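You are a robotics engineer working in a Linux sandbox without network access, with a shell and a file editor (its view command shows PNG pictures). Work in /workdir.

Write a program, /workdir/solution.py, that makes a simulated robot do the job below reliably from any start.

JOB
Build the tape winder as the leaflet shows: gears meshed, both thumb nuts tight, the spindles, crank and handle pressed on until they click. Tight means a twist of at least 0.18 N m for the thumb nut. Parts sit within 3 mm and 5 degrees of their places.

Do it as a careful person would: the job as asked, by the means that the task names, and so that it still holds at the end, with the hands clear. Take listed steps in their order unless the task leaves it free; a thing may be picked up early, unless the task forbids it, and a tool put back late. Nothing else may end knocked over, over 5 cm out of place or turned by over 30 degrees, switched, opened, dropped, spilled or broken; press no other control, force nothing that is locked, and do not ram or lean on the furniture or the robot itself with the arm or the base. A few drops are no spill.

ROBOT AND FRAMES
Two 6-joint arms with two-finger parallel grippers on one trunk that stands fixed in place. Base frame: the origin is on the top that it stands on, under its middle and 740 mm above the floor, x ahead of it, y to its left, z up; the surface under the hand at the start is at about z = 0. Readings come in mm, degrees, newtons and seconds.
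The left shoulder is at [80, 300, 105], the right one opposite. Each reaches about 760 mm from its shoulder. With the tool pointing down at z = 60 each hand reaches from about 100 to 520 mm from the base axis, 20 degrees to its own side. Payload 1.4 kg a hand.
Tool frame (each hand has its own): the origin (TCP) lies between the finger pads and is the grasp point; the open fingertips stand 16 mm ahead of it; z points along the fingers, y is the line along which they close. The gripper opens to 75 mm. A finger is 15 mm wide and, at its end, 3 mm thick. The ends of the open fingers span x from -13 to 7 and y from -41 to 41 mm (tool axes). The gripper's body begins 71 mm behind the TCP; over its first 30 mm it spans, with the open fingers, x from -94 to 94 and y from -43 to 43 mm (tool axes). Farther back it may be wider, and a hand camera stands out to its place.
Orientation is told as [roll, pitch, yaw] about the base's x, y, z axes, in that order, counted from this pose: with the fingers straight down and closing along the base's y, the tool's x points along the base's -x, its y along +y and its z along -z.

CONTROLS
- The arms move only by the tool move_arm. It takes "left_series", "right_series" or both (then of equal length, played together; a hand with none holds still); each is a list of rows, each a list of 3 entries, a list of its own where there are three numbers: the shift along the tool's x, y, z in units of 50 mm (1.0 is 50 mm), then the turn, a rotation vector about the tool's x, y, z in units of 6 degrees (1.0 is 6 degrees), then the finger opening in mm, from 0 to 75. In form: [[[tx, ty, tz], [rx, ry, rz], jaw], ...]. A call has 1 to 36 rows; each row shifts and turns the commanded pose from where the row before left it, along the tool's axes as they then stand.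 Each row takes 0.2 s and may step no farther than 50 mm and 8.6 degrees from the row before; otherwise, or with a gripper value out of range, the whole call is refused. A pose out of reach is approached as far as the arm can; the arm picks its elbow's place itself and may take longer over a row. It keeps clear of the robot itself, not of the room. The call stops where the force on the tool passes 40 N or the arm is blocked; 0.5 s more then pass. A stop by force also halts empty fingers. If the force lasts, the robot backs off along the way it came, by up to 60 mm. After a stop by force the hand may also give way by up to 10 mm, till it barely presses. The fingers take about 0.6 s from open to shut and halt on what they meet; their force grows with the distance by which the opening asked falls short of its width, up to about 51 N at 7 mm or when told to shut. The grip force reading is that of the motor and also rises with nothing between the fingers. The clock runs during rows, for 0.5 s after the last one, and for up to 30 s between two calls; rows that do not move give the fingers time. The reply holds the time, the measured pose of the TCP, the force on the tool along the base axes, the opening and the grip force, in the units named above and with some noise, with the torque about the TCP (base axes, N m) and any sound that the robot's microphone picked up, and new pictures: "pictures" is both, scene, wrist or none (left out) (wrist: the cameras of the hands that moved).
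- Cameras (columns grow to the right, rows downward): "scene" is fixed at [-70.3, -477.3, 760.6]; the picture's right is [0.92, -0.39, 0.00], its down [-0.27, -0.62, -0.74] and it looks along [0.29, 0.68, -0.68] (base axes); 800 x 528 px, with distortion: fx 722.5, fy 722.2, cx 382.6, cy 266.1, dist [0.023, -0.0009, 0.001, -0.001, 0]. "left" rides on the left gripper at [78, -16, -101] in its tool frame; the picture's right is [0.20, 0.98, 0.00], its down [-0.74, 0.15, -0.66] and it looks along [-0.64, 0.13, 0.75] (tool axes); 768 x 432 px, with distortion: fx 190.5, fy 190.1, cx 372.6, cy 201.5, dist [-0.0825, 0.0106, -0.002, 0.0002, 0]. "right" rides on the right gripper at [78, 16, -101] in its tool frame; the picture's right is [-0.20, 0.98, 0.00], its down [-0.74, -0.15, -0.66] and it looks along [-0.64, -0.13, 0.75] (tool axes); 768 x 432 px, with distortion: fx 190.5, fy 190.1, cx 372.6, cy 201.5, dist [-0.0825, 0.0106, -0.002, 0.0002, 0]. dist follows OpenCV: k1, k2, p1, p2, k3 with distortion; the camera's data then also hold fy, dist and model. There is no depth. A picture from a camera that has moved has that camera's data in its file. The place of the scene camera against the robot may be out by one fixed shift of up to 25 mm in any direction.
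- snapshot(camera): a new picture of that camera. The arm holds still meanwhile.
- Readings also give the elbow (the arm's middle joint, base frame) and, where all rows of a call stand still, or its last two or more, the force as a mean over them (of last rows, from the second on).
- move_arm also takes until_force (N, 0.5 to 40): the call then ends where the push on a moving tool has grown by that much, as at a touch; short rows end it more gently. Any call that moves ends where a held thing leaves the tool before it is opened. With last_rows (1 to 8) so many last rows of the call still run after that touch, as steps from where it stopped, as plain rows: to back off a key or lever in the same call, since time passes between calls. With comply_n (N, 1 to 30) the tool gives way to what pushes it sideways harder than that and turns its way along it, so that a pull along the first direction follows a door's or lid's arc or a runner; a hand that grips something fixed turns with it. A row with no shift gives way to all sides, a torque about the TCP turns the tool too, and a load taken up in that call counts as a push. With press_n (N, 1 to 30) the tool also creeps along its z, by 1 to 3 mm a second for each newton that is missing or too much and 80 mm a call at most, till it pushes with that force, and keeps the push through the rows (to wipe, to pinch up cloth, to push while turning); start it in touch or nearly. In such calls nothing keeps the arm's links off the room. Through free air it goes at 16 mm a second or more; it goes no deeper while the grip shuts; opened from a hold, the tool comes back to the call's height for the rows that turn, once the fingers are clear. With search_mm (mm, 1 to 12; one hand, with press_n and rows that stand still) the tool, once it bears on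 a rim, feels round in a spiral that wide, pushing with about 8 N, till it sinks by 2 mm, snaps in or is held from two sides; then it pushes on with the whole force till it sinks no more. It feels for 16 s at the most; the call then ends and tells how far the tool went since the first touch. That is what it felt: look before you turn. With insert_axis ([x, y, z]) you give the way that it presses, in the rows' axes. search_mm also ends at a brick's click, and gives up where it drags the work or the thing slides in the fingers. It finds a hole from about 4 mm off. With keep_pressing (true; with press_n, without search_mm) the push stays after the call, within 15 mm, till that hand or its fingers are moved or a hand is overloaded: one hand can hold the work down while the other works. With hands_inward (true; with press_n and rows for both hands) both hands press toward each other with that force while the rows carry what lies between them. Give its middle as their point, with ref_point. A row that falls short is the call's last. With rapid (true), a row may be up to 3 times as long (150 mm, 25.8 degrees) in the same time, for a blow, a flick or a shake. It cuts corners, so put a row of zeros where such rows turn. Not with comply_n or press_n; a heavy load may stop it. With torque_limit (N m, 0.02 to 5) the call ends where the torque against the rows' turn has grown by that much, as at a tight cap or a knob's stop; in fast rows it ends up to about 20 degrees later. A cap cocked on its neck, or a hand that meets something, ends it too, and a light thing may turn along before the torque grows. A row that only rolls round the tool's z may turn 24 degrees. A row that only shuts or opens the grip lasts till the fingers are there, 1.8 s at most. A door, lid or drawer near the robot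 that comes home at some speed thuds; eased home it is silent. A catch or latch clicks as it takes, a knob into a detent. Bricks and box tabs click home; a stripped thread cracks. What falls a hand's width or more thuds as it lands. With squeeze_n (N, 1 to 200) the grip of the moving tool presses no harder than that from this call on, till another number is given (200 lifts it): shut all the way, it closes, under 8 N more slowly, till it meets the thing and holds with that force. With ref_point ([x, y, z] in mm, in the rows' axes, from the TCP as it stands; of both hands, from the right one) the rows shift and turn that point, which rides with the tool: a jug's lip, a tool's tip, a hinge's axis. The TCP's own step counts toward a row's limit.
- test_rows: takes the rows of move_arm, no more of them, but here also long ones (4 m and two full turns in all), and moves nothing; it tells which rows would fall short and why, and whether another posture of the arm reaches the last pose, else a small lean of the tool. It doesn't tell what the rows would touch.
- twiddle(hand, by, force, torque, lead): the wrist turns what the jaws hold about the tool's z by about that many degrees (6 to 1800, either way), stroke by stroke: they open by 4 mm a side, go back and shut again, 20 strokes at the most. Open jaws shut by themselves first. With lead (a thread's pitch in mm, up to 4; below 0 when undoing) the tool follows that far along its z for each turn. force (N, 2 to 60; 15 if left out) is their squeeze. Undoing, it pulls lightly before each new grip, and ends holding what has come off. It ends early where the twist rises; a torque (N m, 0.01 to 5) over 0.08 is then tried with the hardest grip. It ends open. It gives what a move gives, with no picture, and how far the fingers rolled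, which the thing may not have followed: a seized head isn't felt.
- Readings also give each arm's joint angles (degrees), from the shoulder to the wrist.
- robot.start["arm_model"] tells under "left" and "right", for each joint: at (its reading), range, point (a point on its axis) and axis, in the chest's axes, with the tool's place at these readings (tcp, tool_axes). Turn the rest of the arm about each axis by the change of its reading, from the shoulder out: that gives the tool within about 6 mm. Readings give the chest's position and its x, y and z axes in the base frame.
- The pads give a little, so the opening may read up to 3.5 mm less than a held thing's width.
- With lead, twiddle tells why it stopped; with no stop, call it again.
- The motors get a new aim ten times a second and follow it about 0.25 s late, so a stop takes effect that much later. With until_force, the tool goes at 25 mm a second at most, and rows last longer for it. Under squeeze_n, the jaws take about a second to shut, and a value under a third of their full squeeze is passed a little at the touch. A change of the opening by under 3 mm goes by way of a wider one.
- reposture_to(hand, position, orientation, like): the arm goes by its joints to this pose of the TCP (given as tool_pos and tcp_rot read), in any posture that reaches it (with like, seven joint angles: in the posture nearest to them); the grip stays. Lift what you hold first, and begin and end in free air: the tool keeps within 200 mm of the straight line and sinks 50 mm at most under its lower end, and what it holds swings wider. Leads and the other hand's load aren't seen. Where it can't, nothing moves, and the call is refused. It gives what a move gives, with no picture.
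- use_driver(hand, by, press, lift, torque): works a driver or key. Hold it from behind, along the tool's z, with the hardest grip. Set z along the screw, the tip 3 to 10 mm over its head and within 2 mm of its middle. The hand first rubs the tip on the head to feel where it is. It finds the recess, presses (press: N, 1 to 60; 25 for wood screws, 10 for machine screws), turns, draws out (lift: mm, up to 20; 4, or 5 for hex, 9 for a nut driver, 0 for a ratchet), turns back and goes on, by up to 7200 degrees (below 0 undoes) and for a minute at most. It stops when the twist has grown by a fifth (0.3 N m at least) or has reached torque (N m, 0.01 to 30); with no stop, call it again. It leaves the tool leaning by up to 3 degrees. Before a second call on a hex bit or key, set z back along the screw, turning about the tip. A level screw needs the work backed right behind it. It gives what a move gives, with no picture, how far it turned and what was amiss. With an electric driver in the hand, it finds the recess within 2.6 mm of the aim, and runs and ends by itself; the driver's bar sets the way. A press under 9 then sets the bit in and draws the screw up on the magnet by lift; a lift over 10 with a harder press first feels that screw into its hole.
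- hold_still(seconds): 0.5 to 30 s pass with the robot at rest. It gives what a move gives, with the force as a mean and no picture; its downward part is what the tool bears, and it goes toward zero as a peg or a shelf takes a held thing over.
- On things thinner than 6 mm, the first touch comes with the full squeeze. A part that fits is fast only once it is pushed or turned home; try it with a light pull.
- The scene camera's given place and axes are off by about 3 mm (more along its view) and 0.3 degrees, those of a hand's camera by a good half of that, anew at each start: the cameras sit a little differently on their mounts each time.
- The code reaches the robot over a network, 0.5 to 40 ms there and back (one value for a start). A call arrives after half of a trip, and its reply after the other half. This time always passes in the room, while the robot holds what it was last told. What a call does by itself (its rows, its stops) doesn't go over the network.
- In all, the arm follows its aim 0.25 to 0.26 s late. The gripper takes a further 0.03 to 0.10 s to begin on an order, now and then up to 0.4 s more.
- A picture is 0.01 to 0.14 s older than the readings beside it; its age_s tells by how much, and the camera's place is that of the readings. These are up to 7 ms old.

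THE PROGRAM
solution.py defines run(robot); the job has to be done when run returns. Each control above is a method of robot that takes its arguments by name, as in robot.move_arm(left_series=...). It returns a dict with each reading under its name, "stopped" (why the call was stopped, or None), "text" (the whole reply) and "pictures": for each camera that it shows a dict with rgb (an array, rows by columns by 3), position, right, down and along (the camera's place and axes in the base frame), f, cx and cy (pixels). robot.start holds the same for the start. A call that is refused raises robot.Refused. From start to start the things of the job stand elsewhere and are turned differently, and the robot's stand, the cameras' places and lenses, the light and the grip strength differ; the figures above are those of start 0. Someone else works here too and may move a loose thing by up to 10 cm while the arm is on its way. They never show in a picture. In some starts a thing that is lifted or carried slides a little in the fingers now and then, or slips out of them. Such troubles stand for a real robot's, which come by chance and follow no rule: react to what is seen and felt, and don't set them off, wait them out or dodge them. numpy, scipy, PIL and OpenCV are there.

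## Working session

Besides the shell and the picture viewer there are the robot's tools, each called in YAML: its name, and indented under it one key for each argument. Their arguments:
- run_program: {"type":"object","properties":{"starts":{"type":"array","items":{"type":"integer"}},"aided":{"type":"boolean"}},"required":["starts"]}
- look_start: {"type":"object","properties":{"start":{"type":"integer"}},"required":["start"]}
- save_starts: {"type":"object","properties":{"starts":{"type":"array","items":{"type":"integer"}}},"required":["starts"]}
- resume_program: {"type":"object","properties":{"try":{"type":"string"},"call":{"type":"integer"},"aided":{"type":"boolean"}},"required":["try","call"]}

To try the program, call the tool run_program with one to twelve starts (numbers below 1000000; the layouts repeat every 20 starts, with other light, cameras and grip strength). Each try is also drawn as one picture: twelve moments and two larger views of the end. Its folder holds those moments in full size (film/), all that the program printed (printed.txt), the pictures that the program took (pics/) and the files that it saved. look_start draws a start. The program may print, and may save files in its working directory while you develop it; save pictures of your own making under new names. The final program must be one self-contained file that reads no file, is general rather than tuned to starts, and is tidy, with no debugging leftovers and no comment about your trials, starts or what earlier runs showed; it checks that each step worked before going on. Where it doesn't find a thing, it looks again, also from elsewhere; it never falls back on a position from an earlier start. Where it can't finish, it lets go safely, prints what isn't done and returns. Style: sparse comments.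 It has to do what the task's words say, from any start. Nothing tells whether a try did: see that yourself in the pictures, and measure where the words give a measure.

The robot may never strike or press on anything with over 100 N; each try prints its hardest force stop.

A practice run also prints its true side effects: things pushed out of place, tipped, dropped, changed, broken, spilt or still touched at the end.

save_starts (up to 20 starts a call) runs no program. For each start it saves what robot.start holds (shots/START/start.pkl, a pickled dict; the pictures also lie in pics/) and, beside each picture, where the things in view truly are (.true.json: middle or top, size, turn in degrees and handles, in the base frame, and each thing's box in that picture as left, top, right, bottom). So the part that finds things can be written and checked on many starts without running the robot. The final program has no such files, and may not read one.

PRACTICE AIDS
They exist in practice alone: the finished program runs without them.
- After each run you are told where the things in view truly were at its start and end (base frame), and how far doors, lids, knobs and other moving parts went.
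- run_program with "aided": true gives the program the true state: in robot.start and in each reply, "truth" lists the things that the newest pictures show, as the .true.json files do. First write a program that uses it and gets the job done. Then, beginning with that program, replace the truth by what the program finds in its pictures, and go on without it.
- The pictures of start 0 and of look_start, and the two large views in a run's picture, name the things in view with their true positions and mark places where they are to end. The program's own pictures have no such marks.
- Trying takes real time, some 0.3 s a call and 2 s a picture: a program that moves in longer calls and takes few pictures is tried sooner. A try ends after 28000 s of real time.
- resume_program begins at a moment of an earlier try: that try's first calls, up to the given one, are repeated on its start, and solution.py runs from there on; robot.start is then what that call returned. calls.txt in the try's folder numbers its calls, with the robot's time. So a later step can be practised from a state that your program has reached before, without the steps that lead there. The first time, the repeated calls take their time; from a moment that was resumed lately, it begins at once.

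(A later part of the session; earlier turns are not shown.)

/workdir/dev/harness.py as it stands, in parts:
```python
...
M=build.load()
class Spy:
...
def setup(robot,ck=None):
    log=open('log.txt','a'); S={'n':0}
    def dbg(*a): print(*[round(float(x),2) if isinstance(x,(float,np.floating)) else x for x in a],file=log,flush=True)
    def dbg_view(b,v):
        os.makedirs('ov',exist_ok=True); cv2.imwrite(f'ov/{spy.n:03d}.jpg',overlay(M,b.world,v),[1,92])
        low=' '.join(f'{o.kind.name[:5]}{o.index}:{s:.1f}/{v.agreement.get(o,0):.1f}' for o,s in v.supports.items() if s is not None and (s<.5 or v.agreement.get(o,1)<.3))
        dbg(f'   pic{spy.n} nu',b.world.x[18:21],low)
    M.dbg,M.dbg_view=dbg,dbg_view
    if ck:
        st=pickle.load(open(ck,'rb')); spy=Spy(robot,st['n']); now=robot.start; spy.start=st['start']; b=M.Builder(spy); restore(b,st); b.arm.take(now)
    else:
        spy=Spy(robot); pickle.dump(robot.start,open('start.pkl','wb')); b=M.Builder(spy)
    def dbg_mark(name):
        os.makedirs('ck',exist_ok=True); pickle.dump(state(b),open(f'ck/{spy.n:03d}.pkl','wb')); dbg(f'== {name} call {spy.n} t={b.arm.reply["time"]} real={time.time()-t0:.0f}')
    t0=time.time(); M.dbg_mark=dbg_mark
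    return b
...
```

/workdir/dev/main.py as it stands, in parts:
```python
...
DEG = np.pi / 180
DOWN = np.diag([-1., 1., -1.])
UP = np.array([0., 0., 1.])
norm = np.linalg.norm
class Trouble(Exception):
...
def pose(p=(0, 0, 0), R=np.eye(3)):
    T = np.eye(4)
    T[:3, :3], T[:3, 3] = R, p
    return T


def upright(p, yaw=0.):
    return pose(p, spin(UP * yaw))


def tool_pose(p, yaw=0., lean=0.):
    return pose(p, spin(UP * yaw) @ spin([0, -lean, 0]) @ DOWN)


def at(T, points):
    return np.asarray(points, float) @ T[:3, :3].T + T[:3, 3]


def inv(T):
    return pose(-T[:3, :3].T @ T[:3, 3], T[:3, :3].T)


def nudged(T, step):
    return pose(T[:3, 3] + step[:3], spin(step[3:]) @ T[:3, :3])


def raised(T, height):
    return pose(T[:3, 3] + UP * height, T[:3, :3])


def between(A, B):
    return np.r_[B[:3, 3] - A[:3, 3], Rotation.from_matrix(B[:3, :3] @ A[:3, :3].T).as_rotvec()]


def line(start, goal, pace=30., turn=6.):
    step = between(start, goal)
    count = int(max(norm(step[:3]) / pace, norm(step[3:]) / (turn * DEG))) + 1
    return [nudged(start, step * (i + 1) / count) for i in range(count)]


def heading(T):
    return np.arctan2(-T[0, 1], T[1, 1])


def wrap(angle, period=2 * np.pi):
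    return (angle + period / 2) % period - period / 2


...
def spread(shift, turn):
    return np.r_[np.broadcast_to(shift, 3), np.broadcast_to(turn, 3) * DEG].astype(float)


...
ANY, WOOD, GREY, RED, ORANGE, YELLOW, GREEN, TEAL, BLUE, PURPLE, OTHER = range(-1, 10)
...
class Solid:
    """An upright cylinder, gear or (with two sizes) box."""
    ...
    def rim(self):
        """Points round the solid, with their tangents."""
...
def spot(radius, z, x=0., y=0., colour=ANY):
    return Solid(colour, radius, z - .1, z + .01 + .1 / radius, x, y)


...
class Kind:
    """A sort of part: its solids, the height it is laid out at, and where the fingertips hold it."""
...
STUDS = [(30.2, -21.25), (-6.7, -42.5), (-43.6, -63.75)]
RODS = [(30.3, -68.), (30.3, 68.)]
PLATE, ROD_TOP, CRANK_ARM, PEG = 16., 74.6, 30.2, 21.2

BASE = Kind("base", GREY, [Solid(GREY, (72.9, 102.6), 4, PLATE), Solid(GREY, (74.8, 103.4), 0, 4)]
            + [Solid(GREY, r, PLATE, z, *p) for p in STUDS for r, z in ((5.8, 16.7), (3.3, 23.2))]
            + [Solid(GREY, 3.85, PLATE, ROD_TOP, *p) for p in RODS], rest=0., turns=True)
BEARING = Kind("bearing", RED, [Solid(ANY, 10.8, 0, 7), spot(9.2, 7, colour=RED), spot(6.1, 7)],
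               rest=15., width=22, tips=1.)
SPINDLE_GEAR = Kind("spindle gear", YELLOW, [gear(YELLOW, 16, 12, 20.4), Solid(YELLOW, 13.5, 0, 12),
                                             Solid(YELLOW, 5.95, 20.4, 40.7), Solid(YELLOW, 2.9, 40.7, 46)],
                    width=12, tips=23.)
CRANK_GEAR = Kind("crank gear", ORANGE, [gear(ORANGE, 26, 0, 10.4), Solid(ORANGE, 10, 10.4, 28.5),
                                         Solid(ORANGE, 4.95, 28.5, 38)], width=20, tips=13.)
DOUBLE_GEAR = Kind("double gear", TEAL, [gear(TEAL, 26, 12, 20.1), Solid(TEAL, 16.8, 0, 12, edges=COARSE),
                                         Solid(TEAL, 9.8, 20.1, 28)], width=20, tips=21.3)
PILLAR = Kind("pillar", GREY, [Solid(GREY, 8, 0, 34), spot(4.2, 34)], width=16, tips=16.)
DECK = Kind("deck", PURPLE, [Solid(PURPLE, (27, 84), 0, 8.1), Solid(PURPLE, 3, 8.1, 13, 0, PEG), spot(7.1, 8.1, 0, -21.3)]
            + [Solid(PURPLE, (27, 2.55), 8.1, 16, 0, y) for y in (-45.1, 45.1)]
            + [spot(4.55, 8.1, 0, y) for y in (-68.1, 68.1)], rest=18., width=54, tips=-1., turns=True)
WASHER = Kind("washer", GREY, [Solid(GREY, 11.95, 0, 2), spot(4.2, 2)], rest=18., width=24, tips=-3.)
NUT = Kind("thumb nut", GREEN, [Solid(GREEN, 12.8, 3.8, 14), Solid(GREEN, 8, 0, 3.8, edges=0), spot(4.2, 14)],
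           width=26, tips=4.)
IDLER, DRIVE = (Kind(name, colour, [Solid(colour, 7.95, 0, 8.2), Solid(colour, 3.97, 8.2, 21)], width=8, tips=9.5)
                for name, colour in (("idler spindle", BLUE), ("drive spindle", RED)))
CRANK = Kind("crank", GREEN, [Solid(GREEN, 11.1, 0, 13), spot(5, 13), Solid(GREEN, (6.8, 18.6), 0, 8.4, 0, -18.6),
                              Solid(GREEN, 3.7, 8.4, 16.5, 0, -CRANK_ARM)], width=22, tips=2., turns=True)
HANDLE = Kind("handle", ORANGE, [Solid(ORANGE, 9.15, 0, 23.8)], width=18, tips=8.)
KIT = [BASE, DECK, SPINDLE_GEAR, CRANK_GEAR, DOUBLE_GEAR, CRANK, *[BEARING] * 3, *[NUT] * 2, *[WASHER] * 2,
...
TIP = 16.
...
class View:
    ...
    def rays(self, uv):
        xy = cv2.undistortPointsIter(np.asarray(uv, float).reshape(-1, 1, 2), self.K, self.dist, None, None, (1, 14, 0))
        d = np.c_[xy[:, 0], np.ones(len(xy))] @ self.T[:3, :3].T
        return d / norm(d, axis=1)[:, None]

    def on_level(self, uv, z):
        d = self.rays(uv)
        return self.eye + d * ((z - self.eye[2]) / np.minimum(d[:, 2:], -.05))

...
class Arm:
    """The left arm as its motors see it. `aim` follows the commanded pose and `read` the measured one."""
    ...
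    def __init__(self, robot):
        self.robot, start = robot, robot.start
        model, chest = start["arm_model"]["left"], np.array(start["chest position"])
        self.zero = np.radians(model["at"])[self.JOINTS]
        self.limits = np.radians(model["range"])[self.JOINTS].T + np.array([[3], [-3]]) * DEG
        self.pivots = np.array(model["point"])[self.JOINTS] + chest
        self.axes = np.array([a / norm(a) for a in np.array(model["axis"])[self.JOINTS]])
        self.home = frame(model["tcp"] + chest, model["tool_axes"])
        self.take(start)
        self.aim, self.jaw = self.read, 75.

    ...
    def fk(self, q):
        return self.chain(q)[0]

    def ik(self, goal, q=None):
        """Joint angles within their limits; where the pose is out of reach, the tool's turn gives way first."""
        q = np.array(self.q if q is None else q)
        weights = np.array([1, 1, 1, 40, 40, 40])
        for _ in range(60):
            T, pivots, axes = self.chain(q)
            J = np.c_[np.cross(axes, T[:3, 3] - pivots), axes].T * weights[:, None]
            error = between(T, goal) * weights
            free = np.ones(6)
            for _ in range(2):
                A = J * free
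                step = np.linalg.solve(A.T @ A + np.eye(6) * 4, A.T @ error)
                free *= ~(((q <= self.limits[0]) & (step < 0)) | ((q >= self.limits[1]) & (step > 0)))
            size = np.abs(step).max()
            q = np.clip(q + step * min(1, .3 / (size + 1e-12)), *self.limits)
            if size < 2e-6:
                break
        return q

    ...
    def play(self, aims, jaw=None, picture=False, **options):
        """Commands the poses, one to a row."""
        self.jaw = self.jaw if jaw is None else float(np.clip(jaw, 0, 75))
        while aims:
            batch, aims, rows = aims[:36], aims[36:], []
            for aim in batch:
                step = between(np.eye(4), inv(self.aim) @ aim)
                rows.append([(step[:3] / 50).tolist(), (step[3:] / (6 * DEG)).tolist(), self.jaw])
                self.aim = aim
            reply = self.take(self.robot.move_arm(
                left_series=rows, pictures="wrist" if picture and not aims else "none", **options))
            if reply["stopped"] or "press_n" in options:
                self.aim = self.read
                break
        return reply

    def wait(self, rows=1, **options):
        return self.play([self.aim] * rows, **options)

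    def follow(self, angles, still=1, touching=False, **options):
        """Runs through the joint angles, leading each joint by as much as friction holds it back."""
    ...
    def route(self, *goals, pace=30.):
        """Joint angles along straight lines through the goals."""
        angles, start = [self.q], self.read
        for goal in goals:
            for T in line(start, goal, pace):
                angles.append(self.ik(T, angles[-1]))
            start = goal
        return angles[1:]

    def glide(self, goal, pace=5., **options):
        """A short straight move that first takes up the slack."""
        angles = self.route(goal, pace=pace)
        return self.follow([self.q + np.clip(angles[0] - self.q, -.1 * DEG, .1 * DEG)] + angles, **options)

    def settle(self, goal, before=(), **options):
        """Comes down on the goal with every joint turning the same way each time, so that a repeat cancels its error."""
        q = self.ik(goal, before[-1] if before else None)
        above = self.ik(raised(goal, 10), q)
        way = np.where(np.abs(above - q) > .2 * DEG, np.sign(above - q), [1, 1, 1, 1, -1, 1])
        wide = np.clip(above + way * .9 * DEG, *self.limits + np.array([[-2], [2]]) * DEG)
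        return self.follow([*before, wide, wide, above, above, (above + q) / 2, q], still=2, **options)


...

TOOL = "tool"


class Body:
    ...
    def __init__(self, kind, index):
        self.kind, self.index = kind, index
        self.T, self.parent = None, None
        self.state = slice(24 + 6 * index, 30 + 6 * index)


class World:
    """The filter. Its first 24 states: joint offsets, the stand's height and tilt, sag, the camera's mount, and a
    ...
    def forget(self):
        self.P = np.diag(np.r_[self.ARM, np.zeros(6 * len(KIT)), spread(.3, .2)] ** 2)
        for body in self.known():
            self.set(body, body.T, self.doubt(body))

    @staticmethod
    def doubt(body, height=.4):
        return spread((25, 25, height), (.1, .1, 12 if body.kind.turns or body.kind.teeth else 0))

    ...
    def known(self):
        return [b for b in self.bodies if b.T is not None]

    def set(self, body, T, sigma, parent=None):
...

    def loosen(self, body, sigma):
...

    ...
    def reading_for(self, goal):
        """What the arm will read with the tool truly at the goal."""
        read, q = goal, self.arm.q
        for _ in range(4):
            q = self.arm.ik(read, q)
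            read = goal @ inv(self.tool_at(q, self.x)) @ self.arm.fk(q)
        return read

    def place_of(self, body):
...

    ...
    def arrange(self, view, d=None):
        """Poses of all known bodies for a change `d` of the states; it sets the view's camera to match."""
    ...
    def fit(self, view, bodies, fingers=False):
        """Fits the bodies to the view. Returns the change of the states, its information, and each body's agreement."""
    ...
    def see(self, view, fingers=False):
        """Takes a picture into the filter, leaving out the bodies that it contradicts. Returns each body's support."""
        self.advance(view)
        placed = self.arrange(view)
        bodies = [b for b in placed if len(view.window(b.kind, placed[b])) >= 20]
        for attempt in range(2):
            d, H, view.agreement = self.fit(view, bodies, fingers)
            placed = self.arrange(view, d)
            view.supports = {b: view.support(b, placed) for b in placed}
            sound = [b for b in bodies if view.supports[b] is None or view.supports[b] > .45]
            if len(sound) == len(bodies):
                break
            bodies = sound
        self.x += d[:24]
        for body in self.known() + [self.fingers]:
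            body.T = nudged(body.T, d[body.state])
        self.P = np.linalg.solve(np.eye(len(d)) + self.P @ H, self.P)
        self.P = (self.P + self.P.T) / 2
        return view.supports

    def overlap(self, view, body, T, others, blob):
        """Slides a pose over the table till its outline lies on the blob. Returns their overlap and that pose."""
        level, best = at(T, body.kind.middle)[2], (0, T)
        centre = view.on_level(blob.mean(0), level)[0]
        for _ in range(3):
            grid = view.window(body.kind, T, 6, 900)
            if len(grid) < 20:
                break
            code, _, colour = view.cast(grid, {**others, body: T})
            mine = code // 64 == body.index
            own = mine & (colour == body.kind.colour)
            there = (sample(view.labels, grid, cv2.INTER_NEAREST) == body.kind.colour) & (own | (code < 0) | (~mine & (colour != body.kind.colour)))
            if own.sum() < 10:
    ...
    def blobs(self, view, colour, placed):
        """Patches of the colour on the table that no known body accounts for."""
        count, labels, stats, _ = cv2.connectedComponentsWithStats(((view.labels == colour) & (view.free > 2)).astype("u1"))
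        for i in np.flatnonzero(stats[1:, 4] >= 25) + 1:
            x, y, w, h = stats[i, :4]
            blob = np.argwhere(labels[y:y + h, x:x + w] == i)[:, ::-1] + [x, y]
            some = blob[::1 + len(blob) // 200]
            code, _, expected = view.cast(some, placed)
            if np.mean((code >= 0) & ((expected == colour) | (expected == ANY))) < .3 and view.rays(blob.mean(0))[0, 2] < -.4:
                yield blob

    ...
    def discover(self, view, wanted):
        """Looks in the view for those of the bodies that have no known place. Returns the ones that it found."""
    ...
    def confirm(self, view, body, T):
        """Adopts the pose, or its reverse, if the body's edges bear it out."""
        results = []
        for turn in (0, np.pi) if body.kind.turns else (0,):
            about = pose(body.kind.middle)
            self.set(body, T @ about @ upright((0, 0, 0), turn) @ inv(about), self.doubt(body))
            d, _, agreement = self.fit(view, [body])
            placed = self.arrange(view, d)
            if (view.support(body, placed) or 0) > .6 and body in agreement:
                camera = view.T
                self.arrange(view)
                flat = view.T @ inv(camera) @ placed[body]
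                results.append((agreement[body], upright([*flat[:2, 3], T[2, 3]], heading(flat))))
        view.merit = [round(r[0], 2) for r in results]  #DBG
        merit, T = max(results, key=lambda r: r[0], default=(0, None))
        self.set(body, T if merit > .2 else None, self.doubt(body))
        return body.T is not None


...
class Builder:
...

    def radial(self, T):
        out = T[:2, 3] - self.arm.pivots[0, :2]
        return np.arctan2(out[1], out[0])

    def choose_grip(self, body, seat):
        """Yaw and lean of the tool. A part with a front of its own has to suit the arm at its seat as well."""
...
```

View /tmp/m.png

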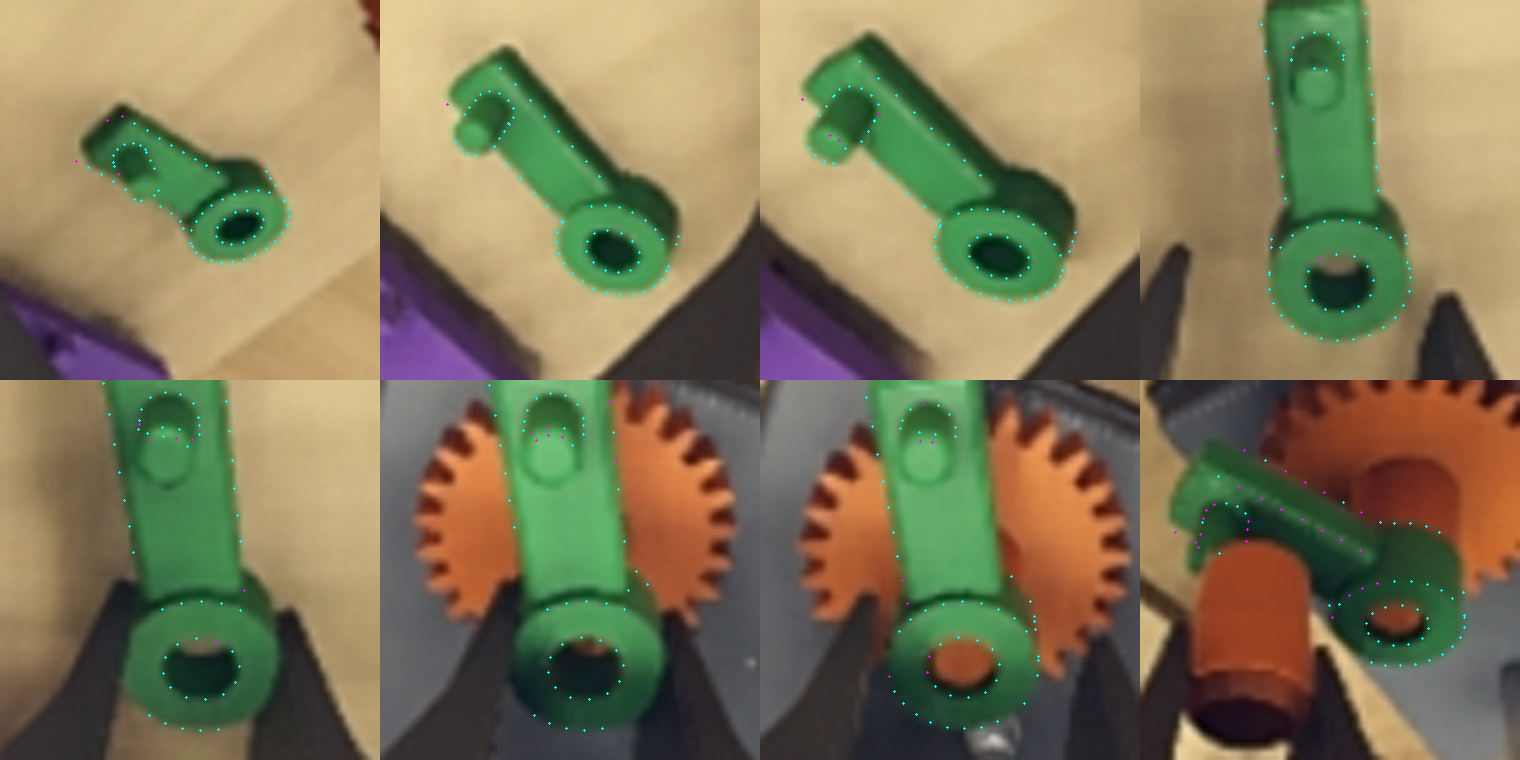

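```bash
cd /workdir; cp -r src /tmp/src_bak1; python3 - <<'E'
import re
def sub(f,a,b,cnt=1):
    s=open(f).read(); assert a in s,(f,a); open(f,'w').write(s.replace(a,b,cnt))
f='src/b_parts.py'
sub(f,"16., 74.6, 30.2, 21.2","16., 74.6, 33.9, 21.2")
sub(f,'''CRANK = Kind("crank", GREEN, [Solid(GREEN, 11.1, 0, 13), spot(5, 13), Solid(GREEN, (6.8, 18.6), 0, 8.4, 0, -18.6),
                              Solid(GREEN, 3.7, 8.4, 16.5, 0, -CRANK_ARM)], width=22, tips=2., turns=True)
HANDLE = Kind("handle", ORANGE, [Solid(ORANGE, 9.15, 0, 23.8)], width=18, tips=8.)''',
'''CRANK = Kind("crank", GREEN, [Solid(GREEN, 11, 0, 12.6), spot(5.25, 12.6), Solid(GREEN, (7, 20.4), 0, 8.2, 0, -20.4),
                              Solid(GREEN, 3.5, 8.2, 19.3, 0, -CRANK_ARM)], width=22, tips=2., turns=True)
HANDLE = Kind("handle", ORANGE, [Solid(ORANGE, 9.05, 0, 21), Solid(ORANGE, 7.5, 21, 24)], width=18, tips=8.)''')
sub(f,"width=26, tips=4.)","width=26, tips=7.)")
sub(f,'Solid(BASE','Solid(BASE') if 0 else None
f='src/d_arm.py'
sub(f,'''        q = np.array(self.q if q is None else q)
''','''        if q is None:
            q = np.r_[-self.radial(goal), self.q[1:5], wrap(heading(goal) - self.radial(goal))]
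''')
sub(f,'''    def ik(self''','''    def radial(self, T):
        out = T[:2, 3] - self.pivots[0, :2]
        return np.arctan2(out[1], out[0])

    def ik(self''')
sub(f,'''            if reply["stopped"] or "press_n" in options:
                self.aim = self.read
                break
''','''            dbg_rows(self)  #DBG
            if reply["stopped"]:
                self.aim = self.read
                break
        if self.load and abs(self.width + 1 - self.load) > 4.5:
            self.load = None
            raise Trouble("it is not in the fingers")
''')
sub(f,"self.aim, self.jaw = self.read, 75.","self.aim, self.jaw, self.load = self.read, 75., None")
sub(f,'''        angles, start = [self.q], self.read
        for goal in goals:
            for T in line(start, goal, pace):
                angles.append(self.ik(T, angles[-1]))
            start = goal
        return angles[1:]
''','''        angles = [self.q]
        for goal in goals:
            first, last = angles[-1], self.ik(goal)
            start = self.fk(first)
            turn = max(norm(between(start, goal)[3:]), abs(last[5] - first[5] - last[0] + first[0]))
            count = int(max(norm((goal - start)[:3, 3]) / pace, turn / (7 * DEG))) + 1
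            for share in np.arange(1, count + 1) / count:
                q = first + (last - first) * share
                angles.append(self.ik(pose((start + (goal - start) * share)[:3, 3], self.fk(q)[:3, :3]), q))
        return angles[1:]
''')
sub(f,"        q = self.ik(goal, before[-1] if before else None)\n","        q = self.ik(goal)\n")
f='src/e_world.py'
sub(f,"        read, q = goal, self.arm.q\n","        read, q = goal, None\n")
sub(f,"        self.T, self.parent = None, None\n","        self.T, self.parent, self.last, self.rough = None, None, np.zeros(3), False\n")
sub(f,'''        return [b for b in self.bodies if b.T is not None]
''','''        return [b for b in self.bodies if b.T is not None and (b.parent is not self.base or self.base.T is not None)]

    def lose(self, body):
        if body in self.known():
            body.last = self.place_of(body)[:3, 3]
        body.rough = True
        self.set(body, None, np.zeros(6))
''')
sub(f,'''    def doubt(body, height=.4):
        return spread((25, 25, height),''','''    def doubt(body):
        return spread((25, 25, 8 if body.rough and body.kind is not BASE else .4),''')
sub(f,'''            if np.mean((code >= 0) & ((expected == colour) | (expected == ANY))) < .3 and view.rays(blob.mean(0))[0, 2] < -.4:
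''','''            known = np.mean((code >= 0) & ((expected == colour) | (expected == ANY))) > .3
            if not known and view.rays(blob.mean(0))[0, 2] < -.4 and view.on_level(blob.mean(0), 15)[0, 0] < REACH:
''')
sub(f,'''TOOL = "tool"
''','''TOOL, REACH = "tool", 510.
''')
sub(f,"upright([*flat[:2, 3], T[2, 3]], heading(flat))","upright([*flat[:2, 3], (flat if body.rough else T)[2, 3]], heading(flat))")
sub(f,'''        return view.supports

''','''        return view.supports

    def relocate(self, view, body, poses, sigma):
        """Starts the body afresh from whichever of the poses the view bears out best."""
        merits = []
        for T in poses:
            self.set(body, T, sigma, body.parent)
            d, _, agreement = self.fit(view, [body])
            merits.append((agreement.get(body, 0) * (view.support(body, self.arrange(view, d)) or 0), nudged(T, d[body.state])))
        dbg("  relocate", body.kind.name, [round(m[0], 2) for m in merits])  #DBG
        self.set(body, max(merits, key=lambda m: m[0])[1], sigma, body.parent)
        self.see(view)

''')
E
cat > src/f_job.py <<'E'


# ---------------------------------------------------------------- the job

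OVERHEAD = 98.
LOOKOUTS = [(270, 190, 140, 0, 0), (300, 30, 120, -45, 0), (290, 170, 120, -80, 0), (290, 200, 120, 70, 0),
            (300, 450, 120, 25, 0), (320, 150, 120, -10, 20)]
FURTHER = [(200, 110, 150, -55, 0), (350, 300, 140, 0, 0), (340, -90, 130, -55, 15), (290, 560, 130, 50, 0),
           (200, 400, 150, 35, 0), (400, 90, 130, -30, 5), (190, -60, 140, -70, 0), (400, 480, 130, 25, 5)]
CRANK_SEAT = upright([*STUDS[2], 46], -60 * DEG)
NUT_SEAT = 60.1

# The leaflet's steps: the part, its seat on the base, and the height at which it starts to go on.
STEPS = [*[(BEARING, upright([*p, 17.5]), 23.2) for p in STUDS],
         (SPINDLE_GEAR, upright([*STUDS[0], 17.5]), 24.5),
         (CRANK_GEAR, upright([*STUDS[2], 17.5]), 24.5),
         (DOUBLE_GEAR, upright([*STUDS[1], 17.5]), 28.),
         *[(PILLAR, upright([*p, PLATE]), ROD_TOP) for p in RODS],
         (DECK, upright([RODS[0][0], 0, 50]), ROD_TOP),
         *[(WASHER, upright([*p, 58.1]), ROD_TOP) for p in RODS],
         *[(NUT, upright([*p, NUT_SEAT + 7.3]), ROD_TOP) for p in RODS],
         (IDLER, upright([RODS[0][0], PEG, 58.1]), 63.5),
         (DRIVE, upright([*STUDS[0], 58.2]), 63.5),
         (CRANK, CRANK_SEAT, 55.5),
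         (HANDLE, CRANK_SEAT @ pose((0, -CRANK_ARM, 8.2)), 66.)]
CLICKING = (IDLER, DRIVE, CRANK, HANDLE)


def clearance(tool, jaw, points):
    """Roughly the least distance from the points to the fingers and the gripper's body."""
    x, y, z = at(inv(tool), points).T
    y = np.abs(y) - jaw / 2
    thick, back = np.interp(z, [-55, -10, 16], [26, 7, 3]), np.interp(z, [-45, -10, 2, 16], [-45, -25, -17, -5.5])
    fingers = np.max([x - 7, back - x, -y, y - thick, z - TIP], 0)
    housing = np.max([np.abs(x) - 94, y + jaw / 2 - 50, z + 66], 0)
    return min(fingers.min(), housing.min() - 4)


def borne_out(view, body, least=.25):
    return (view.supports.get(body) or 0) > .45 and view.agreement.get(body, 0) > least


class Builder:
    def __init__(self, robot):
        self.robot, self.arm = robot, Arm(robot)
        self.world = World(self.arm)
        self.held, self.mounted = None, []

    # Looking

    def look(self, fingers=False):
        """Takes in the last picture, gives up loose parts that have gone, and looks out for all that is missing."""
        world, view = self.world, self.world.view()
        for body, support in world.see(view, fingers).items():
            if body.parent is None and support is not None and support < .12:
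                dbg("gone", body.kind.name, body.index)  #DBG
                world.lose(body)
        if world.discover(view, [b for b in world.bodies if b.T is None]):
            world.see(view, fingers)
        dbg_view(self, view)  #DBG
        return view

    def visit(self, x, y, z, yaw, lean):
        goal = tool_pose((x, y, z + 25 * bool(self.held)), yaw * DEG, lean * DEG)
        self.arm.follow(self.arm.route(goal), still=2, picture=True)
        return self.look(self.arm.width > 74)

    def survey(self):
        world = self.world
        views = [self.visit(*lookout) for lookout in LOOKOUTS]
        world.forget()
        for view in views:
            world.see(view, True)
        dbg("cal", world.x[:6] / DEG, world.x[6], world.x[7:12] / DEG, world.x[12:15], world.x[15:18] / DEG, world.fingers.T[:3, 3])  #DBG

    def search(self, body):
        self.rise()
        body.rough = True
        for lookout in sorted(LOOKOUTS + FURTHER, key=lambda p: norm(p[:2] - body.last[:2])):
            self.visit(*lookout)
            if body.T is not None:
                return
        raise Trouble(f"the {body.kind.name} is nowhere in sight")

    def off(self, body, seat):
        """How far the body is from the seat, in mm and degrees."""
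        return between(seat, inv(self.world.base.T) @ self.world.place_of(body)) / spread(1, 1)

    # Moving

    def over(self, goal):
        """The pose above the goal at which the hand and its load clear everything on the table."""
        points = [[7, 0, TIP], [-5.5, 0, TIP]]
        if self.held:
            points = np.vstack([points, at(self.held.T, self.held.kind.points)])
        return raised(goal, max(0, OVERHEAD - at(goal, points)[:, 2].min()))

    def rise(self):
        self.arm.follow(self.arm.route(self.world.reading_for(self.over(self.world.tool())), pace=10))

    def hover(self, goal, **options):
        """Goes up, across and down to the goal."""
        here, stops = self.world.tool(), [raised(goal, 14)]
        if norm((goal - here)[:2, 3]) > 12 or norm(between(here, goal)[3:]) > 10 * DEG:
            stops = [self.over(here), self.over(stops[0])] + stops
        way = self.arm.route(*map(self.world.reading_for, stops))
        if self.arm.settle(self.world.reading_for(goal), way, **options)["stopped"]:
            raise Trouble("the hand was stopped on its way")

    def align(self, goal, within=.7):
        """Brings the tool to rest at the goal, closely across and roughly in height."""
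        read = self.world.reading_for(goal)
        for attempt in range(5):
            error = between(self.arm.read, read)
            dbg("  align", error[:3], error[3:] / DEG)  #DBG
            if norm(error[:2]) < within + .15 * attempt and abs(error[2]) < 2.5 + attempt and norm(error[3:]) < .8 * DEG:
                break
            self.arm.settle(nudged(read, -error * (.35 if attempt and norm(error[:3]) < 2 else 0)))

    def shift(self, height, **options):
        """Goes straight up or down by the height."""
        return self.arm.glide(self.world.reading_for(raised(self.world.tool(), height)), **options)

    def press(self, force, depth, pace=3.):
        """Goes down till the push has grown by the force, and eases off. Tells whether something clicked."""
        arm, aim, read = self.arm, self.arm.aim, self.arm.read
        reply = self.shift(-depth - 1.3 * force - 3, pace=pace, touching=True, until_force=force)
        if not reply["stopped"]:
            arm.play(line(arm.aim, raised(arm.aim, arm.read[2, 3] - arm.aim[2, 3])))
        dbg("  press", force, bool(reply["stopped"]), reply["left_force"], between(read, arm.read)[:3], between(aim, arm.aim)[:3])  #DBG
        return "heard" in reply and "snap" in str(reply["heard"])

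    def roll(self, place, grip, start, end, drop=0., **options):
        """Turns the tool from one yaw to another about an upright axis; `grip` is its pose on that axis at yaw 0."""
        yaws = np.linspace(start, end, int(abs(end - start) / (7 * DEG)) + 2)[1:]
        goals = [upright(place - UP * drop * min(1, (i + 1) / 2), yaw) @ grip for i, yaw in enumerate(yaws)]
        return self.arm.follow([self.arm.ik(self.world.reading_for(goal)) for goal in goals], **options)

    # Choosing grips

    def obstacles(self, but):
        return np.vstack([at(self.world.place_of(b), b.kind.points) for b in self.world.known() if b is not but])

    def cost(self, tool, jaw, points):
        """How awkward a tool pose is: out of reach, close to things, or far round from the arm's own direction."""
        arm = self.arm
        read = self.world.reading_for(tool)
        q = arm.ik(read)
        miss = between(arm.fk(q), read)
        margin = min((q - arm.limits[0]).min(), (arm.limits[1] - q).min()) / DEG
        return (100 * (norm(miss[:3]) > .2 or norm(miss[3:]) > .3 * DEG) + max(0, 8 - margin) + max(0, 52 - q[2] / DEG) / 2
                + max(0, 9 - clearance(tool, jaw, points)) ** 2 / 2 + abs(q[5]) / DEG / 30)

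    def grip_on(self, body, yaw, lean=0.):
        tool = tool_pose((0, 0, 0), yaw, lean)
        tip = tool[:3, :3] @ [.5, 0, TIP]
        tool[:3, 3] = at(self.world.place_of(body), [0, 0, body.kind.tips + 6.5 * np.sin(lean)]) - tip
        return tool

    def choose_grip(self, body, seat):
        """Yaw and lean of the tool. A part with a front of its own has to suit the arm at its seat as well."""
        kind, points, T = body.kind, self.obstacles(body), self.world.place_of(body)
        yaws = self.arm.radial(T) + np.arange(-80, 81, 20) * DEG
        if kind.turns:
            yaws = [heading(T) + (side + off) * DEG for side in (-90, 90) for off in ((0,) if kind is DECK else (-20, 0, 20))]
        best = (np.inf,)
        for lean in np.arange(0, 33, 4) * DEG:
            for yaw in yaws:
                grip = self.grip_on(body, yaw, lean)
                cost = self.cost(grip, kind.width + 14, points) + lean / DEG / 2
                if kind.turns:
                    cost += self.cost(self.world.base.T @ seat @ inv(T) @ grip, kind.width + 9, points)
                best = min(best, (cost, yaw, lean))
            if best[0] < lean / DEG / 2 + 3 + 12 * kind.turns:
                break
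        dbg("grip", kind.name, best[0], best[1] / DEG, best[2] / DEG, self.arm.ik(self.grip_on(body, *best[1:])) / DEG)  #DBG
        return best[1:]

    def choose_yaw(self, body, seat):
        """The seat, turned to suit the arm if the held part is round."""
        if body.kind.turns:
            return seat
        points, goal, options = self.obstacles(body), self.world.base.T @ seat, []
        for yaw in self.arm.radial(goal) + np.arange(-80, 81, 10) * DEG:
            turn = wrap(yaw - heading(inv(body.T)))
            tool = upright(goal[:3, 3], turn) @ inv(body.T)
            options.append((self.cost(tool, body.kind.width + 9, points), turn - heading(self.world.base.T)))
        dbg("yaw", min(options)[0])  #DBG
        return upright(seat[:3, 3], min(options)[1])

    # One part

    def pick(self, body, seat):
        world, arm, kind = self.world, self.arm, body.kind
        yaw, lean = self.choose_grip(body, seat)
        rise = kind.height - kind.tips + 5
        for extra in (25, 0) if body.rough else (0,):
            self.hover(raised(self.grip_on(body, yaw, lean), rise + extra), jaw=kind.width + 14, picture=True)
            world.loosen(body, spread((1, 1, .1), 0))
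            expected = body.T
            view = self.look()
            if body.T is None or norm((body.T - expected)[:3, 3]) > 15 or not borne_out(view, body, .15):
                if body.T is not None and not body.rough:
                    world.lose(body)
                raise Trouble("it is not where it was")
        grip = self.grip_on(body, yaw, lean)
        self.align(raised(grip, rise), 1.)
        self.shift(grip[2, 3] + 1 - world.tool()[2, 3])
        for _ in range(3):
            left = world.tool()[2, 3] - grip[2, 3]
            dbg("  at grip", between(world.tool(), grip)[:3])  #DBG
            if left < .8:
                break
            arm.play([raised(arm.aim, -min(left, 4))] * 2)
        arm.wait(2, jaw=0, picture=True, squeeze_n=200)
        if abs(arm.width + 1 - kind.width) > 3.5:
            world.lose(body)
            raise Trouble("the fingers missed it")
        world.loosen(body, spread((1, 1, .2), (.5, .5, 0)))
        place = world.place_of(body)
        self.look()
        world.set(body, inv(world.tool()) @ (place if body.T is None else world.place_of(body)), spread((.3, .2, .3), (.5, 1, .5)), TOOL)
        self.held, arm.load = body, kind.width
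        dbg("  held", arm.width, arm.reply["left_grasp_force"], body.T[:3, 3])  #DBG
        self.shift(14)

    def check_base(self, view):
        world, base = self.world, self.world.base
        if base.T is not None and not borne_out(view, base):
            world.relocate(view, base, [base.T], spread((8, 8, .2), (.1, .1, 5)))
        if base.T is None or not borne_out(view, base):
            world.lose(base)
            raise Trouble("the base is not where it was")

    def present(self, body, seat, entry):
        """Holds the body just over where it goes on. Returns the seat, which for the handle follows the crank."""
        world = self.world
        crank = next(b for b in world.bodies if b.kind is CRANK)

        def aimed():
            return upright(at(crank.T, [0, -CRANK_ARM, 8.2]), heading(seat)) if body.kind is HANDLE else seat

        def goal():
            return raised(world.base.T @ aimed(), entry - seat[2, 3] + 4) @ inv(body.T)

        self.hover(goal(), picture=True)
        world.loosen(body, spread((.5, .1, 1), (.3, 2, .3)))
        world.loosen(world.base, spread((.5, .5, 0), (0, 0, .3)))
        if body.kind is HANDLE:
            world.loosen(crank, spread(0, (0, 0, 3)))
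        view = self.look()
        self.check_base(view)
        if not borne_out(view, body):
            poses = [nudged(body.T, spread((0, 0, z), (0, turn, 0))) for z in (0, 4) for turn in (0, -10, 10)]
            world.relocate(view, body, poses, spread((2, .3, 2), (.5, 6, 1)))
        dbg("  in hand", self.arm.width, body.T[:3, 3], between(body.T, pose(R=DOWN))[3:] / DEG, view.agreement.get(body), view.agreement.get(world.base))  #DBG
        self.align(goal())
        dbg("  over", self.off(body, aimed()))  #DBG
        return aimed()

    def stir(self, body, seat, radius):
        """Feels for the opening, bearing lightly on its rim."""
        aim = raised(self.arm.aim, -3.5)
        shift = (self.world.base.T @ seat - self.world.place_of(body))[:2, 3]
        turns = np.linspace(0, 1, 20)
        self.arm.play([nudged(aim, np.r_[shift + radius * np.sin(np.pi * t) * np.array([np.cos(14 * t), np.sin(14 * t)]), 0, 0, 0, 0])
                       for t in turns])

    def mesh(self, body, seat):
        """Twists the gear to and fro under a light push till its teeth drop between those of both neighbours."""
        world = self.world
        yaw = heading(world.place_of(body))
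        way = -np.sign(self.arm.q[5] + 1e-6)
        for turn in (12, 12, 12, 12, -16, -16, -16, -16, 16, 16):
            left = self.off(body, seat)[2]
            dbg("  mesh", self.off(body, seat), self.arm.reply["left_force"])  #DBG
            if left < 6:
                return
            place = at(world.base.T @ seat, [0, 0, left - 4])
            self.roll(place, inv(body.T), yaw, yaw + way * turn * DEG, touching=True, still=2)
            yaw += way * turn * DEG

    def insert(self, body, seat, entry):
        kind = body.kind
        home = 2 - min(kind.tips, 0)
        clicked = False
        for attempt, force in enumerate((6, 8, 10)):
            clicked |= self.press(force, self.off(body, seat)[2], 4. if entry - seat[2, 3] > 20 and not attempt else 2.5)
            left = self.off(body, seat)[2]
            dbg("  in", self.off(body, seat))  #DBG
            if left < home + 2 * (kind in CLICKING):
                break
            if kind is DOUBLE_GEAR and left > 6:
                self.mesh(body, seat)
            elif attempt and kind is not HANDLE:
                self.stir(body, seat, 4.5)
        else:
            raise Trouble("it does not go on")
        for force in (10, 16, 24) if kind in CLICKING else ():
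            clicked = clicked or self.press(force, max(0, self.off(body, seat)[2]), 2.5)
        dbg("  home", clicked, self.off(body, seat))  #DBG
        if kind in CLICKING and not clicked and self.off(body, seat)[2] > .5:
            raise Trouble("it does not click")

    def release(self, body, seat):
        """Lets go, and checks from above that the body sits on its seat."""
        world, kind = self.world, body.kind
        left = upright(seat[:3, 3], heading(inv(world.base.T) @ world.place_of(body)))
        self.held = self.arm.load = None
        self.arm.wait(2, jaw=kind.width + 9)
        sigma = spread((.3, .3, 2), (1, 1, 3 * bool(kind.teeth or kind.turns)))
        world.set(body, left, sigma, world.base)
        self.shift(max(25, kind.height - kind.tips + 12), still=2, picture=True)
        view = self.look()
        if not borne_out(view, body):
            world.relocate(view, body, [raised(left, z) for z in (0, 4, 8, 13)], sigma)
        dbg("  left at", self.off(body, seat), view.supports.get(body), view.agreement.get(body))  #DBG
        if view.supports.get(body) is not None and view.supports[body] < .2:
            world.lose(body)
            raise Trouble("it fell off")
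        if borne_out(view, body) and self.off(body, seat)[2] > 2.5:
            raise Trouble("it stands too high")

    def recover(self):
        """Gets the hand clear after a mishap, with its load if it still has one."""
        if self.held and not self.arm.load:
            self.world.lose(self.held)
            self.held = None
        if not self.held:
            self.arm.wait(2, jaw=min(75, self.arm.width + 12))
        self.rise()

    def mount(self, kind, seat, entry):
        world = self.world
        body = min((b for b in world.bodies if b.kind is kind and b not in self.mounted),
                   key=lambda b: np.inf if b.T is None else norm(b.T[:2, 3] - self.arm.pivots[0, :2]))
        for _ in range(7):
            try:
                for needed in (world.base, body):
                    if needed.T is None:
                        self.search(needed)
                if self.held is not body:
                    self.pick(body, seat)
                aimed = self.present(body, self.choose_yaw(body, seat), entry)
                self.insert(body, aimed, entry)
                self.release(body, aimed)
                self.mounted.append(body)
                dbg_mark("placed " + kind.name)  #DBG
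                return body
            except Trouble as why:
                print(f"{kind.name}: {why}")
                dbg("TROUBLE", kind.name, why)  #DBG
                self.recover()
        raise Trouble(f"the {kind.name} is not in place")
E
python3 - <<'E'
s=open('/workdir/dev/harness.py').read()
s=s.replace("    M.dbg,M.dbg_view=dbg,dbg_view\n","    M.dbg,M.dbg_view=dbg,dbg_view; M.dbg_rows=lambda a:None\n")
s=s.replace("        low=' '.join(","        pl=b.world.arrange(v); pickle.dump((spy.n,v.T,v.q,v.width,{o.index:T for o,T in pl.items()},{o.index:s for o,s in v.supports.items()},{o.index:s for o,s in v.agreement.items()}),open('views.pkl','ab'))\n        low=' '.join(")
open('/workdir/dev/harness.py','w').write(s)
E
sed -i '/dbg_rows/d' src/d_arm.py; cat dev/show.py
cat > solution.py <<'E'
import sys; sys.path.insert(0,'/workdir/dev')
from harness import *
from main import *
def run(robot):
    b=setup(robot); dbg=M.dbg; w=b.world; a=b.arm
    b.survey(); M.dbg_mark('survey')
    if w.base.T[0,3]<285:
        for i in (0,1,2,3,4,5,14,15,16): b.mount(*STEPS[i])
        return
    for i in (6,7,8,9): b.mount(*STEPS[i])
    o=b.mount(*STEPS[11]); seat=upright([*RODS[0],60.1])
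    def st(tag): r=a.reply; dbg(tag,'t',r['time'],'F',r['left_force'],'T',r['left_torque'],'w',a.width,r['left_grasp_force'],'q6',a.q[5]/DEG,'lag',(a.ik(a.aim)-a.q)/DEG,'tool-rod',(inv(w.base.T)@w.tool())[:3,3]-seat[:3,3])
    rad=a.radial(w.base.T@seat); grip=tool_pose((0,0,NUT.tips+TIP))
    place=lambda: w.place_of(o)[:3,3]
    def pic():
        w.loosen(o,spread((.1,.1,1),(.3,.3,0))); w.loosen(w.base,spread((1,1,0),(0,0,1))); v=b.look(); dbg('nut',b.off(o,seat),v.agreement.get(o),'base',w.base.T[:2,3],heading(w.base.T)/DEG)
    hi,lo=rad+100*DEG,rad-100*DEG
    yaw=lambda: rad+wrap(heading(w.tool())-rad)
    b.roll(place()+UP*20,grip,yaw(),hi,jaw=40); b.shift(-20)
    for k in range(14):
        b.roll(place(),grip,yaw(),hi,jaw=40,picture=True,still=2); st(f'back{k}'); pic()
        if k and b.off(o,seat)[2]<.15: break
        g=upright(place(),hi)@grip; e=between(w.tool(),g)[:3]
        if norm(e)>2: a.glide(w.reading_for(g),pace=2); st('fix')
        a.wait(2,jaw=0,squeeze_n=10); st('shut')
        if a.width<15: return
        cuts=np.linspace(hi,lo,4 if k<2 else 2)
        for y0,y1 in zip(cuts,cuts[1:]):
            r=b.roll(place(),grip,y0,y1,1.5,touching=True,torque_limit=.15); st('  turn')
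            if r['stopped']: break
        a.wait(2,jaw=40)
        if r['stopped'] and b.off(o,seat)[2]<1.5: break
    M.dbg_mark('down')
    b.roll(place(),grip,yaw(),rad+40*DEG,jaw=40,picture=True,still=2); st('final'); pic()
    a.wait(2,jaw=0,squeeze_n=200); st('shut')
    y=yaw()
    for k in range(24):
        d=(1 if k<9 else 3)*DEG
        r=b.roll(place(),grip,y,y-d,2.,touching=True,still=2,picture=k%3==2); y-=d; st(f' step{k}')
        if k%3==2: pic()
        if 'heard' in r or abs(r['left_torque'][2])>1.5: break
    a.wait(2,jaw=40,picture=True); st('open'); pic()
    b.shift(40,picture=True); pic()
E
python3 -c "
import sys; sys.path.insert(0,'dev'); import harness"
```

```text
import cv2,numpy as np
def overlay(M,W,v,crop=(0,0,768,270),k=2):
    x0,y0,x1,y1=crop
    o=cv2.resize(v.rgb[y0:y1,x0:x1,::-1],None,fx=k,fy=k,interpolation=cv2.INTER_CUBIC).copy()
    f=lambda u:tuple(int(a) for a in np.round(((u-[x0,y0]+.5)*k-.5)*16))
    placed=W.arrange(v); placed[W.fingers]=v.tool@W.fingers.T
    for b,e in getattr(v,'found',{}).items():
        if e is None or b not in placed: continue
        for u,w,wt in zip(e[1],v.project(M.at(placed[b],e[0])),e[3]):
            if wt>0: cv2.line(o,f(u),f(w),(0,0,255),1,cv2.LINE_AA,4)
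            cv2.circle(o,f(w),10,(255,255,0) if wt>0 else (255,0,255),-1,cv2.LINE_AA,4)
    return o
```

run_program:
  starts: [20,24]

```text
start 20: the program ran to its end; ended at 432 s after 149 calls; force stops 0; side effects: none; picture: runs/009_start20/film.png
truly, at the start (base frame, mm): winder base middle [305.0, 200.0, 38.0], turned -90.0 degrees; ball bearing middle [239.0, 17.0, 19.0], turned -90.0 degrees; ball bearing middle [239.0, -45.0, 19.0], turned -90.0 degrees; ball bearing middle [239.0, -107.0, 19.0], turned -90.0 degrees; crank gear middle [265.0, 532.0, 28.0], turned -98.0 degrees; double gear middle [247.0, 414.0, 23.0], turned -98.0 degrees; spindle gear middle [319.0, 398.0, 32.0], turned -98.0 degrees; cassette deck middle [397.0, 452.0, 26.0], turned -98.0 degrees; pillar middle [401.0, 17.0, 26.0], turned -90.0 degrees; washer middle [293.0, 17.0, 19.0], turned -90.0 degrees; pillar middle [401.0, -45.0, 26.0], turned -90.0 degrees; washer middle [293.0, -45.0, 19.0], turned -90.0 degrees; thumb nut middle [347.0, 17.0, 16.0], turned -90.0 degrees; thumb nut middle [347.0, -45.0, 16.0], turned -90.0 degrees; drive spindle middle [293.0, -107.0, 20.0], turned -90.0 degrees; idler spindle middle [347.0, -107.0, 20.0], turned -90.0 degrees
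truly, at the end (base frame, mm): winder base middle [305.0, 200.0, 38.0], turned -90.0 degrees; ball bearing middle [239.0, 17.0, 19.0], turned -90.0 degrees; ball bearing middle [239.0, -45.0, 19.0], turned -90.0 degrees; ball bearing middle [239.0, -107.0, 19.0], turned -90.0 degrees; double gear middle [247.0, 414.0, 23.0], turned -98.0 degrees; spindle gear middle [319.0, 398.0, 32.0], turned -98.0 degrees; cassette deck middle [335.0, 201.0, 58.0], turned -90.0 degrees; pillar middle [335.0, 133.0, 33.0], turned -122.0 degrees; washer middle [335.0, 133.0, 59.0], turned -130.0 degrees; washer middle [293.0, -45.0, 19.0], turned -90.0 degrees; thumb nut middle [335.0, 132.0, 68.0], turned -117.0 degrees; thumb nut middle [347.0, -45.0, 16.0], turned -90.0 degrees; drive spindle middle [293.0, -107.0, 20.0], turned -90.0 degrees; idler spindle middle [347.0, -107.0, 20.0], turned -90.0 degrees; crank arm middle [335.0, 507.0, 19.0], turned -98.0 degrees; crank handle middle [401.0, -107.0, 22.0], turned -90.0 degrees

start 24: the program ran to its end; ended at 324 s after 124 calls; force stops 0; side effects: none; picture: runs/009_start24/film.png
truly, at the start (base frame, mm): winder base middle [262.0, 192.0, 38.0], turned -99.0 degrees; ball bearing middle [239.0, 17.0, 19.0], turned -90.0 degrees; ball bearing middle [239.0, -45.0, 19.0], turned -90.0 degrees; ball bearing middle [239.0, -107.0, 19.0], turned -90.0 degrees; crank gear middle [229.0, 521.0, 28.0], turned -88.0 degrees; double gear middle [232.0, 401.0, 23.0], turned -88.0 degrees; spindle gear middle [306.0, 398.0, 32.0], turned -88.0 degrees; cassette deck middle [374.0, 465.0, 26.0], turned -88.0 degrees; pillar middle [401.0, 17.0, 26.0], turned -90.0 degrees; washer middle [293.0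, 17.0, 19.0], turned -90.0 degrees; pillar middle [401.0, -45.0, 26.0], turned -90.0 degrees; washer middle [293.0, -45.0, 19.0], turned -90.0 degrees; thumb nut middle [347.0, 17.0, 16.0], turned -90.0 degrees; thumb nut middle [347.0, -45.0, 16.0], turned -90.0 degrees; drive spindle middle [293.0, -107.0, 20.0], turned -90.0 degrees; idler spindle middle [347.0, -107.0, 20.0], turned -90.0 degrees
truly, at the end (base frame, mm): winder base middle [262.0, 192.0, 38.0], turned -99.0 degrees; crank gear middle [210.0, 135.0, 37.0], turned 169.0 degrees; double gear middle [249.0, 151.0, 32.0], turned -89.0 degrees; spindle gear middle [288.0, 167.0, 41.0], turned -148.0 degrees; cassette deck middle [374.0, 465.0, 26.0], turned -88.0 degrees; pillar middle [401.0, 17.0, 26.0], turned -90.0 degrees; washer middle [293.0, 18.0, 19.0], turned -90.0 degrees; pillar middle [401.0, -45.0, 26.0], turned -90.0 degrees; washer middle [293.0, -45.0, 19.0], turned -90.0 degrees; thumb nut middle [347.0, 17.0, 16.0], turned -90.0 degrees; thumb nut middle [347.0, -45.0, 16.0], turned -90.0 degrees; drive spindle middle [288.0, 167.0, 69.0], turned -60.0 degrees; idler spindle middle [347.0, -107.0, 20.0], turned -90.0 degrees; crank arm middle [196.0, 129.0, 56.0], turned -157.0 degrees; crank handle middle [178.0, 122.0, 68.0], turned -75.0 degrees; winder parts board middle [320.0, -45.0, 11.0], turned -90.0 degrees
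drive spindle: the fingers missed it
```

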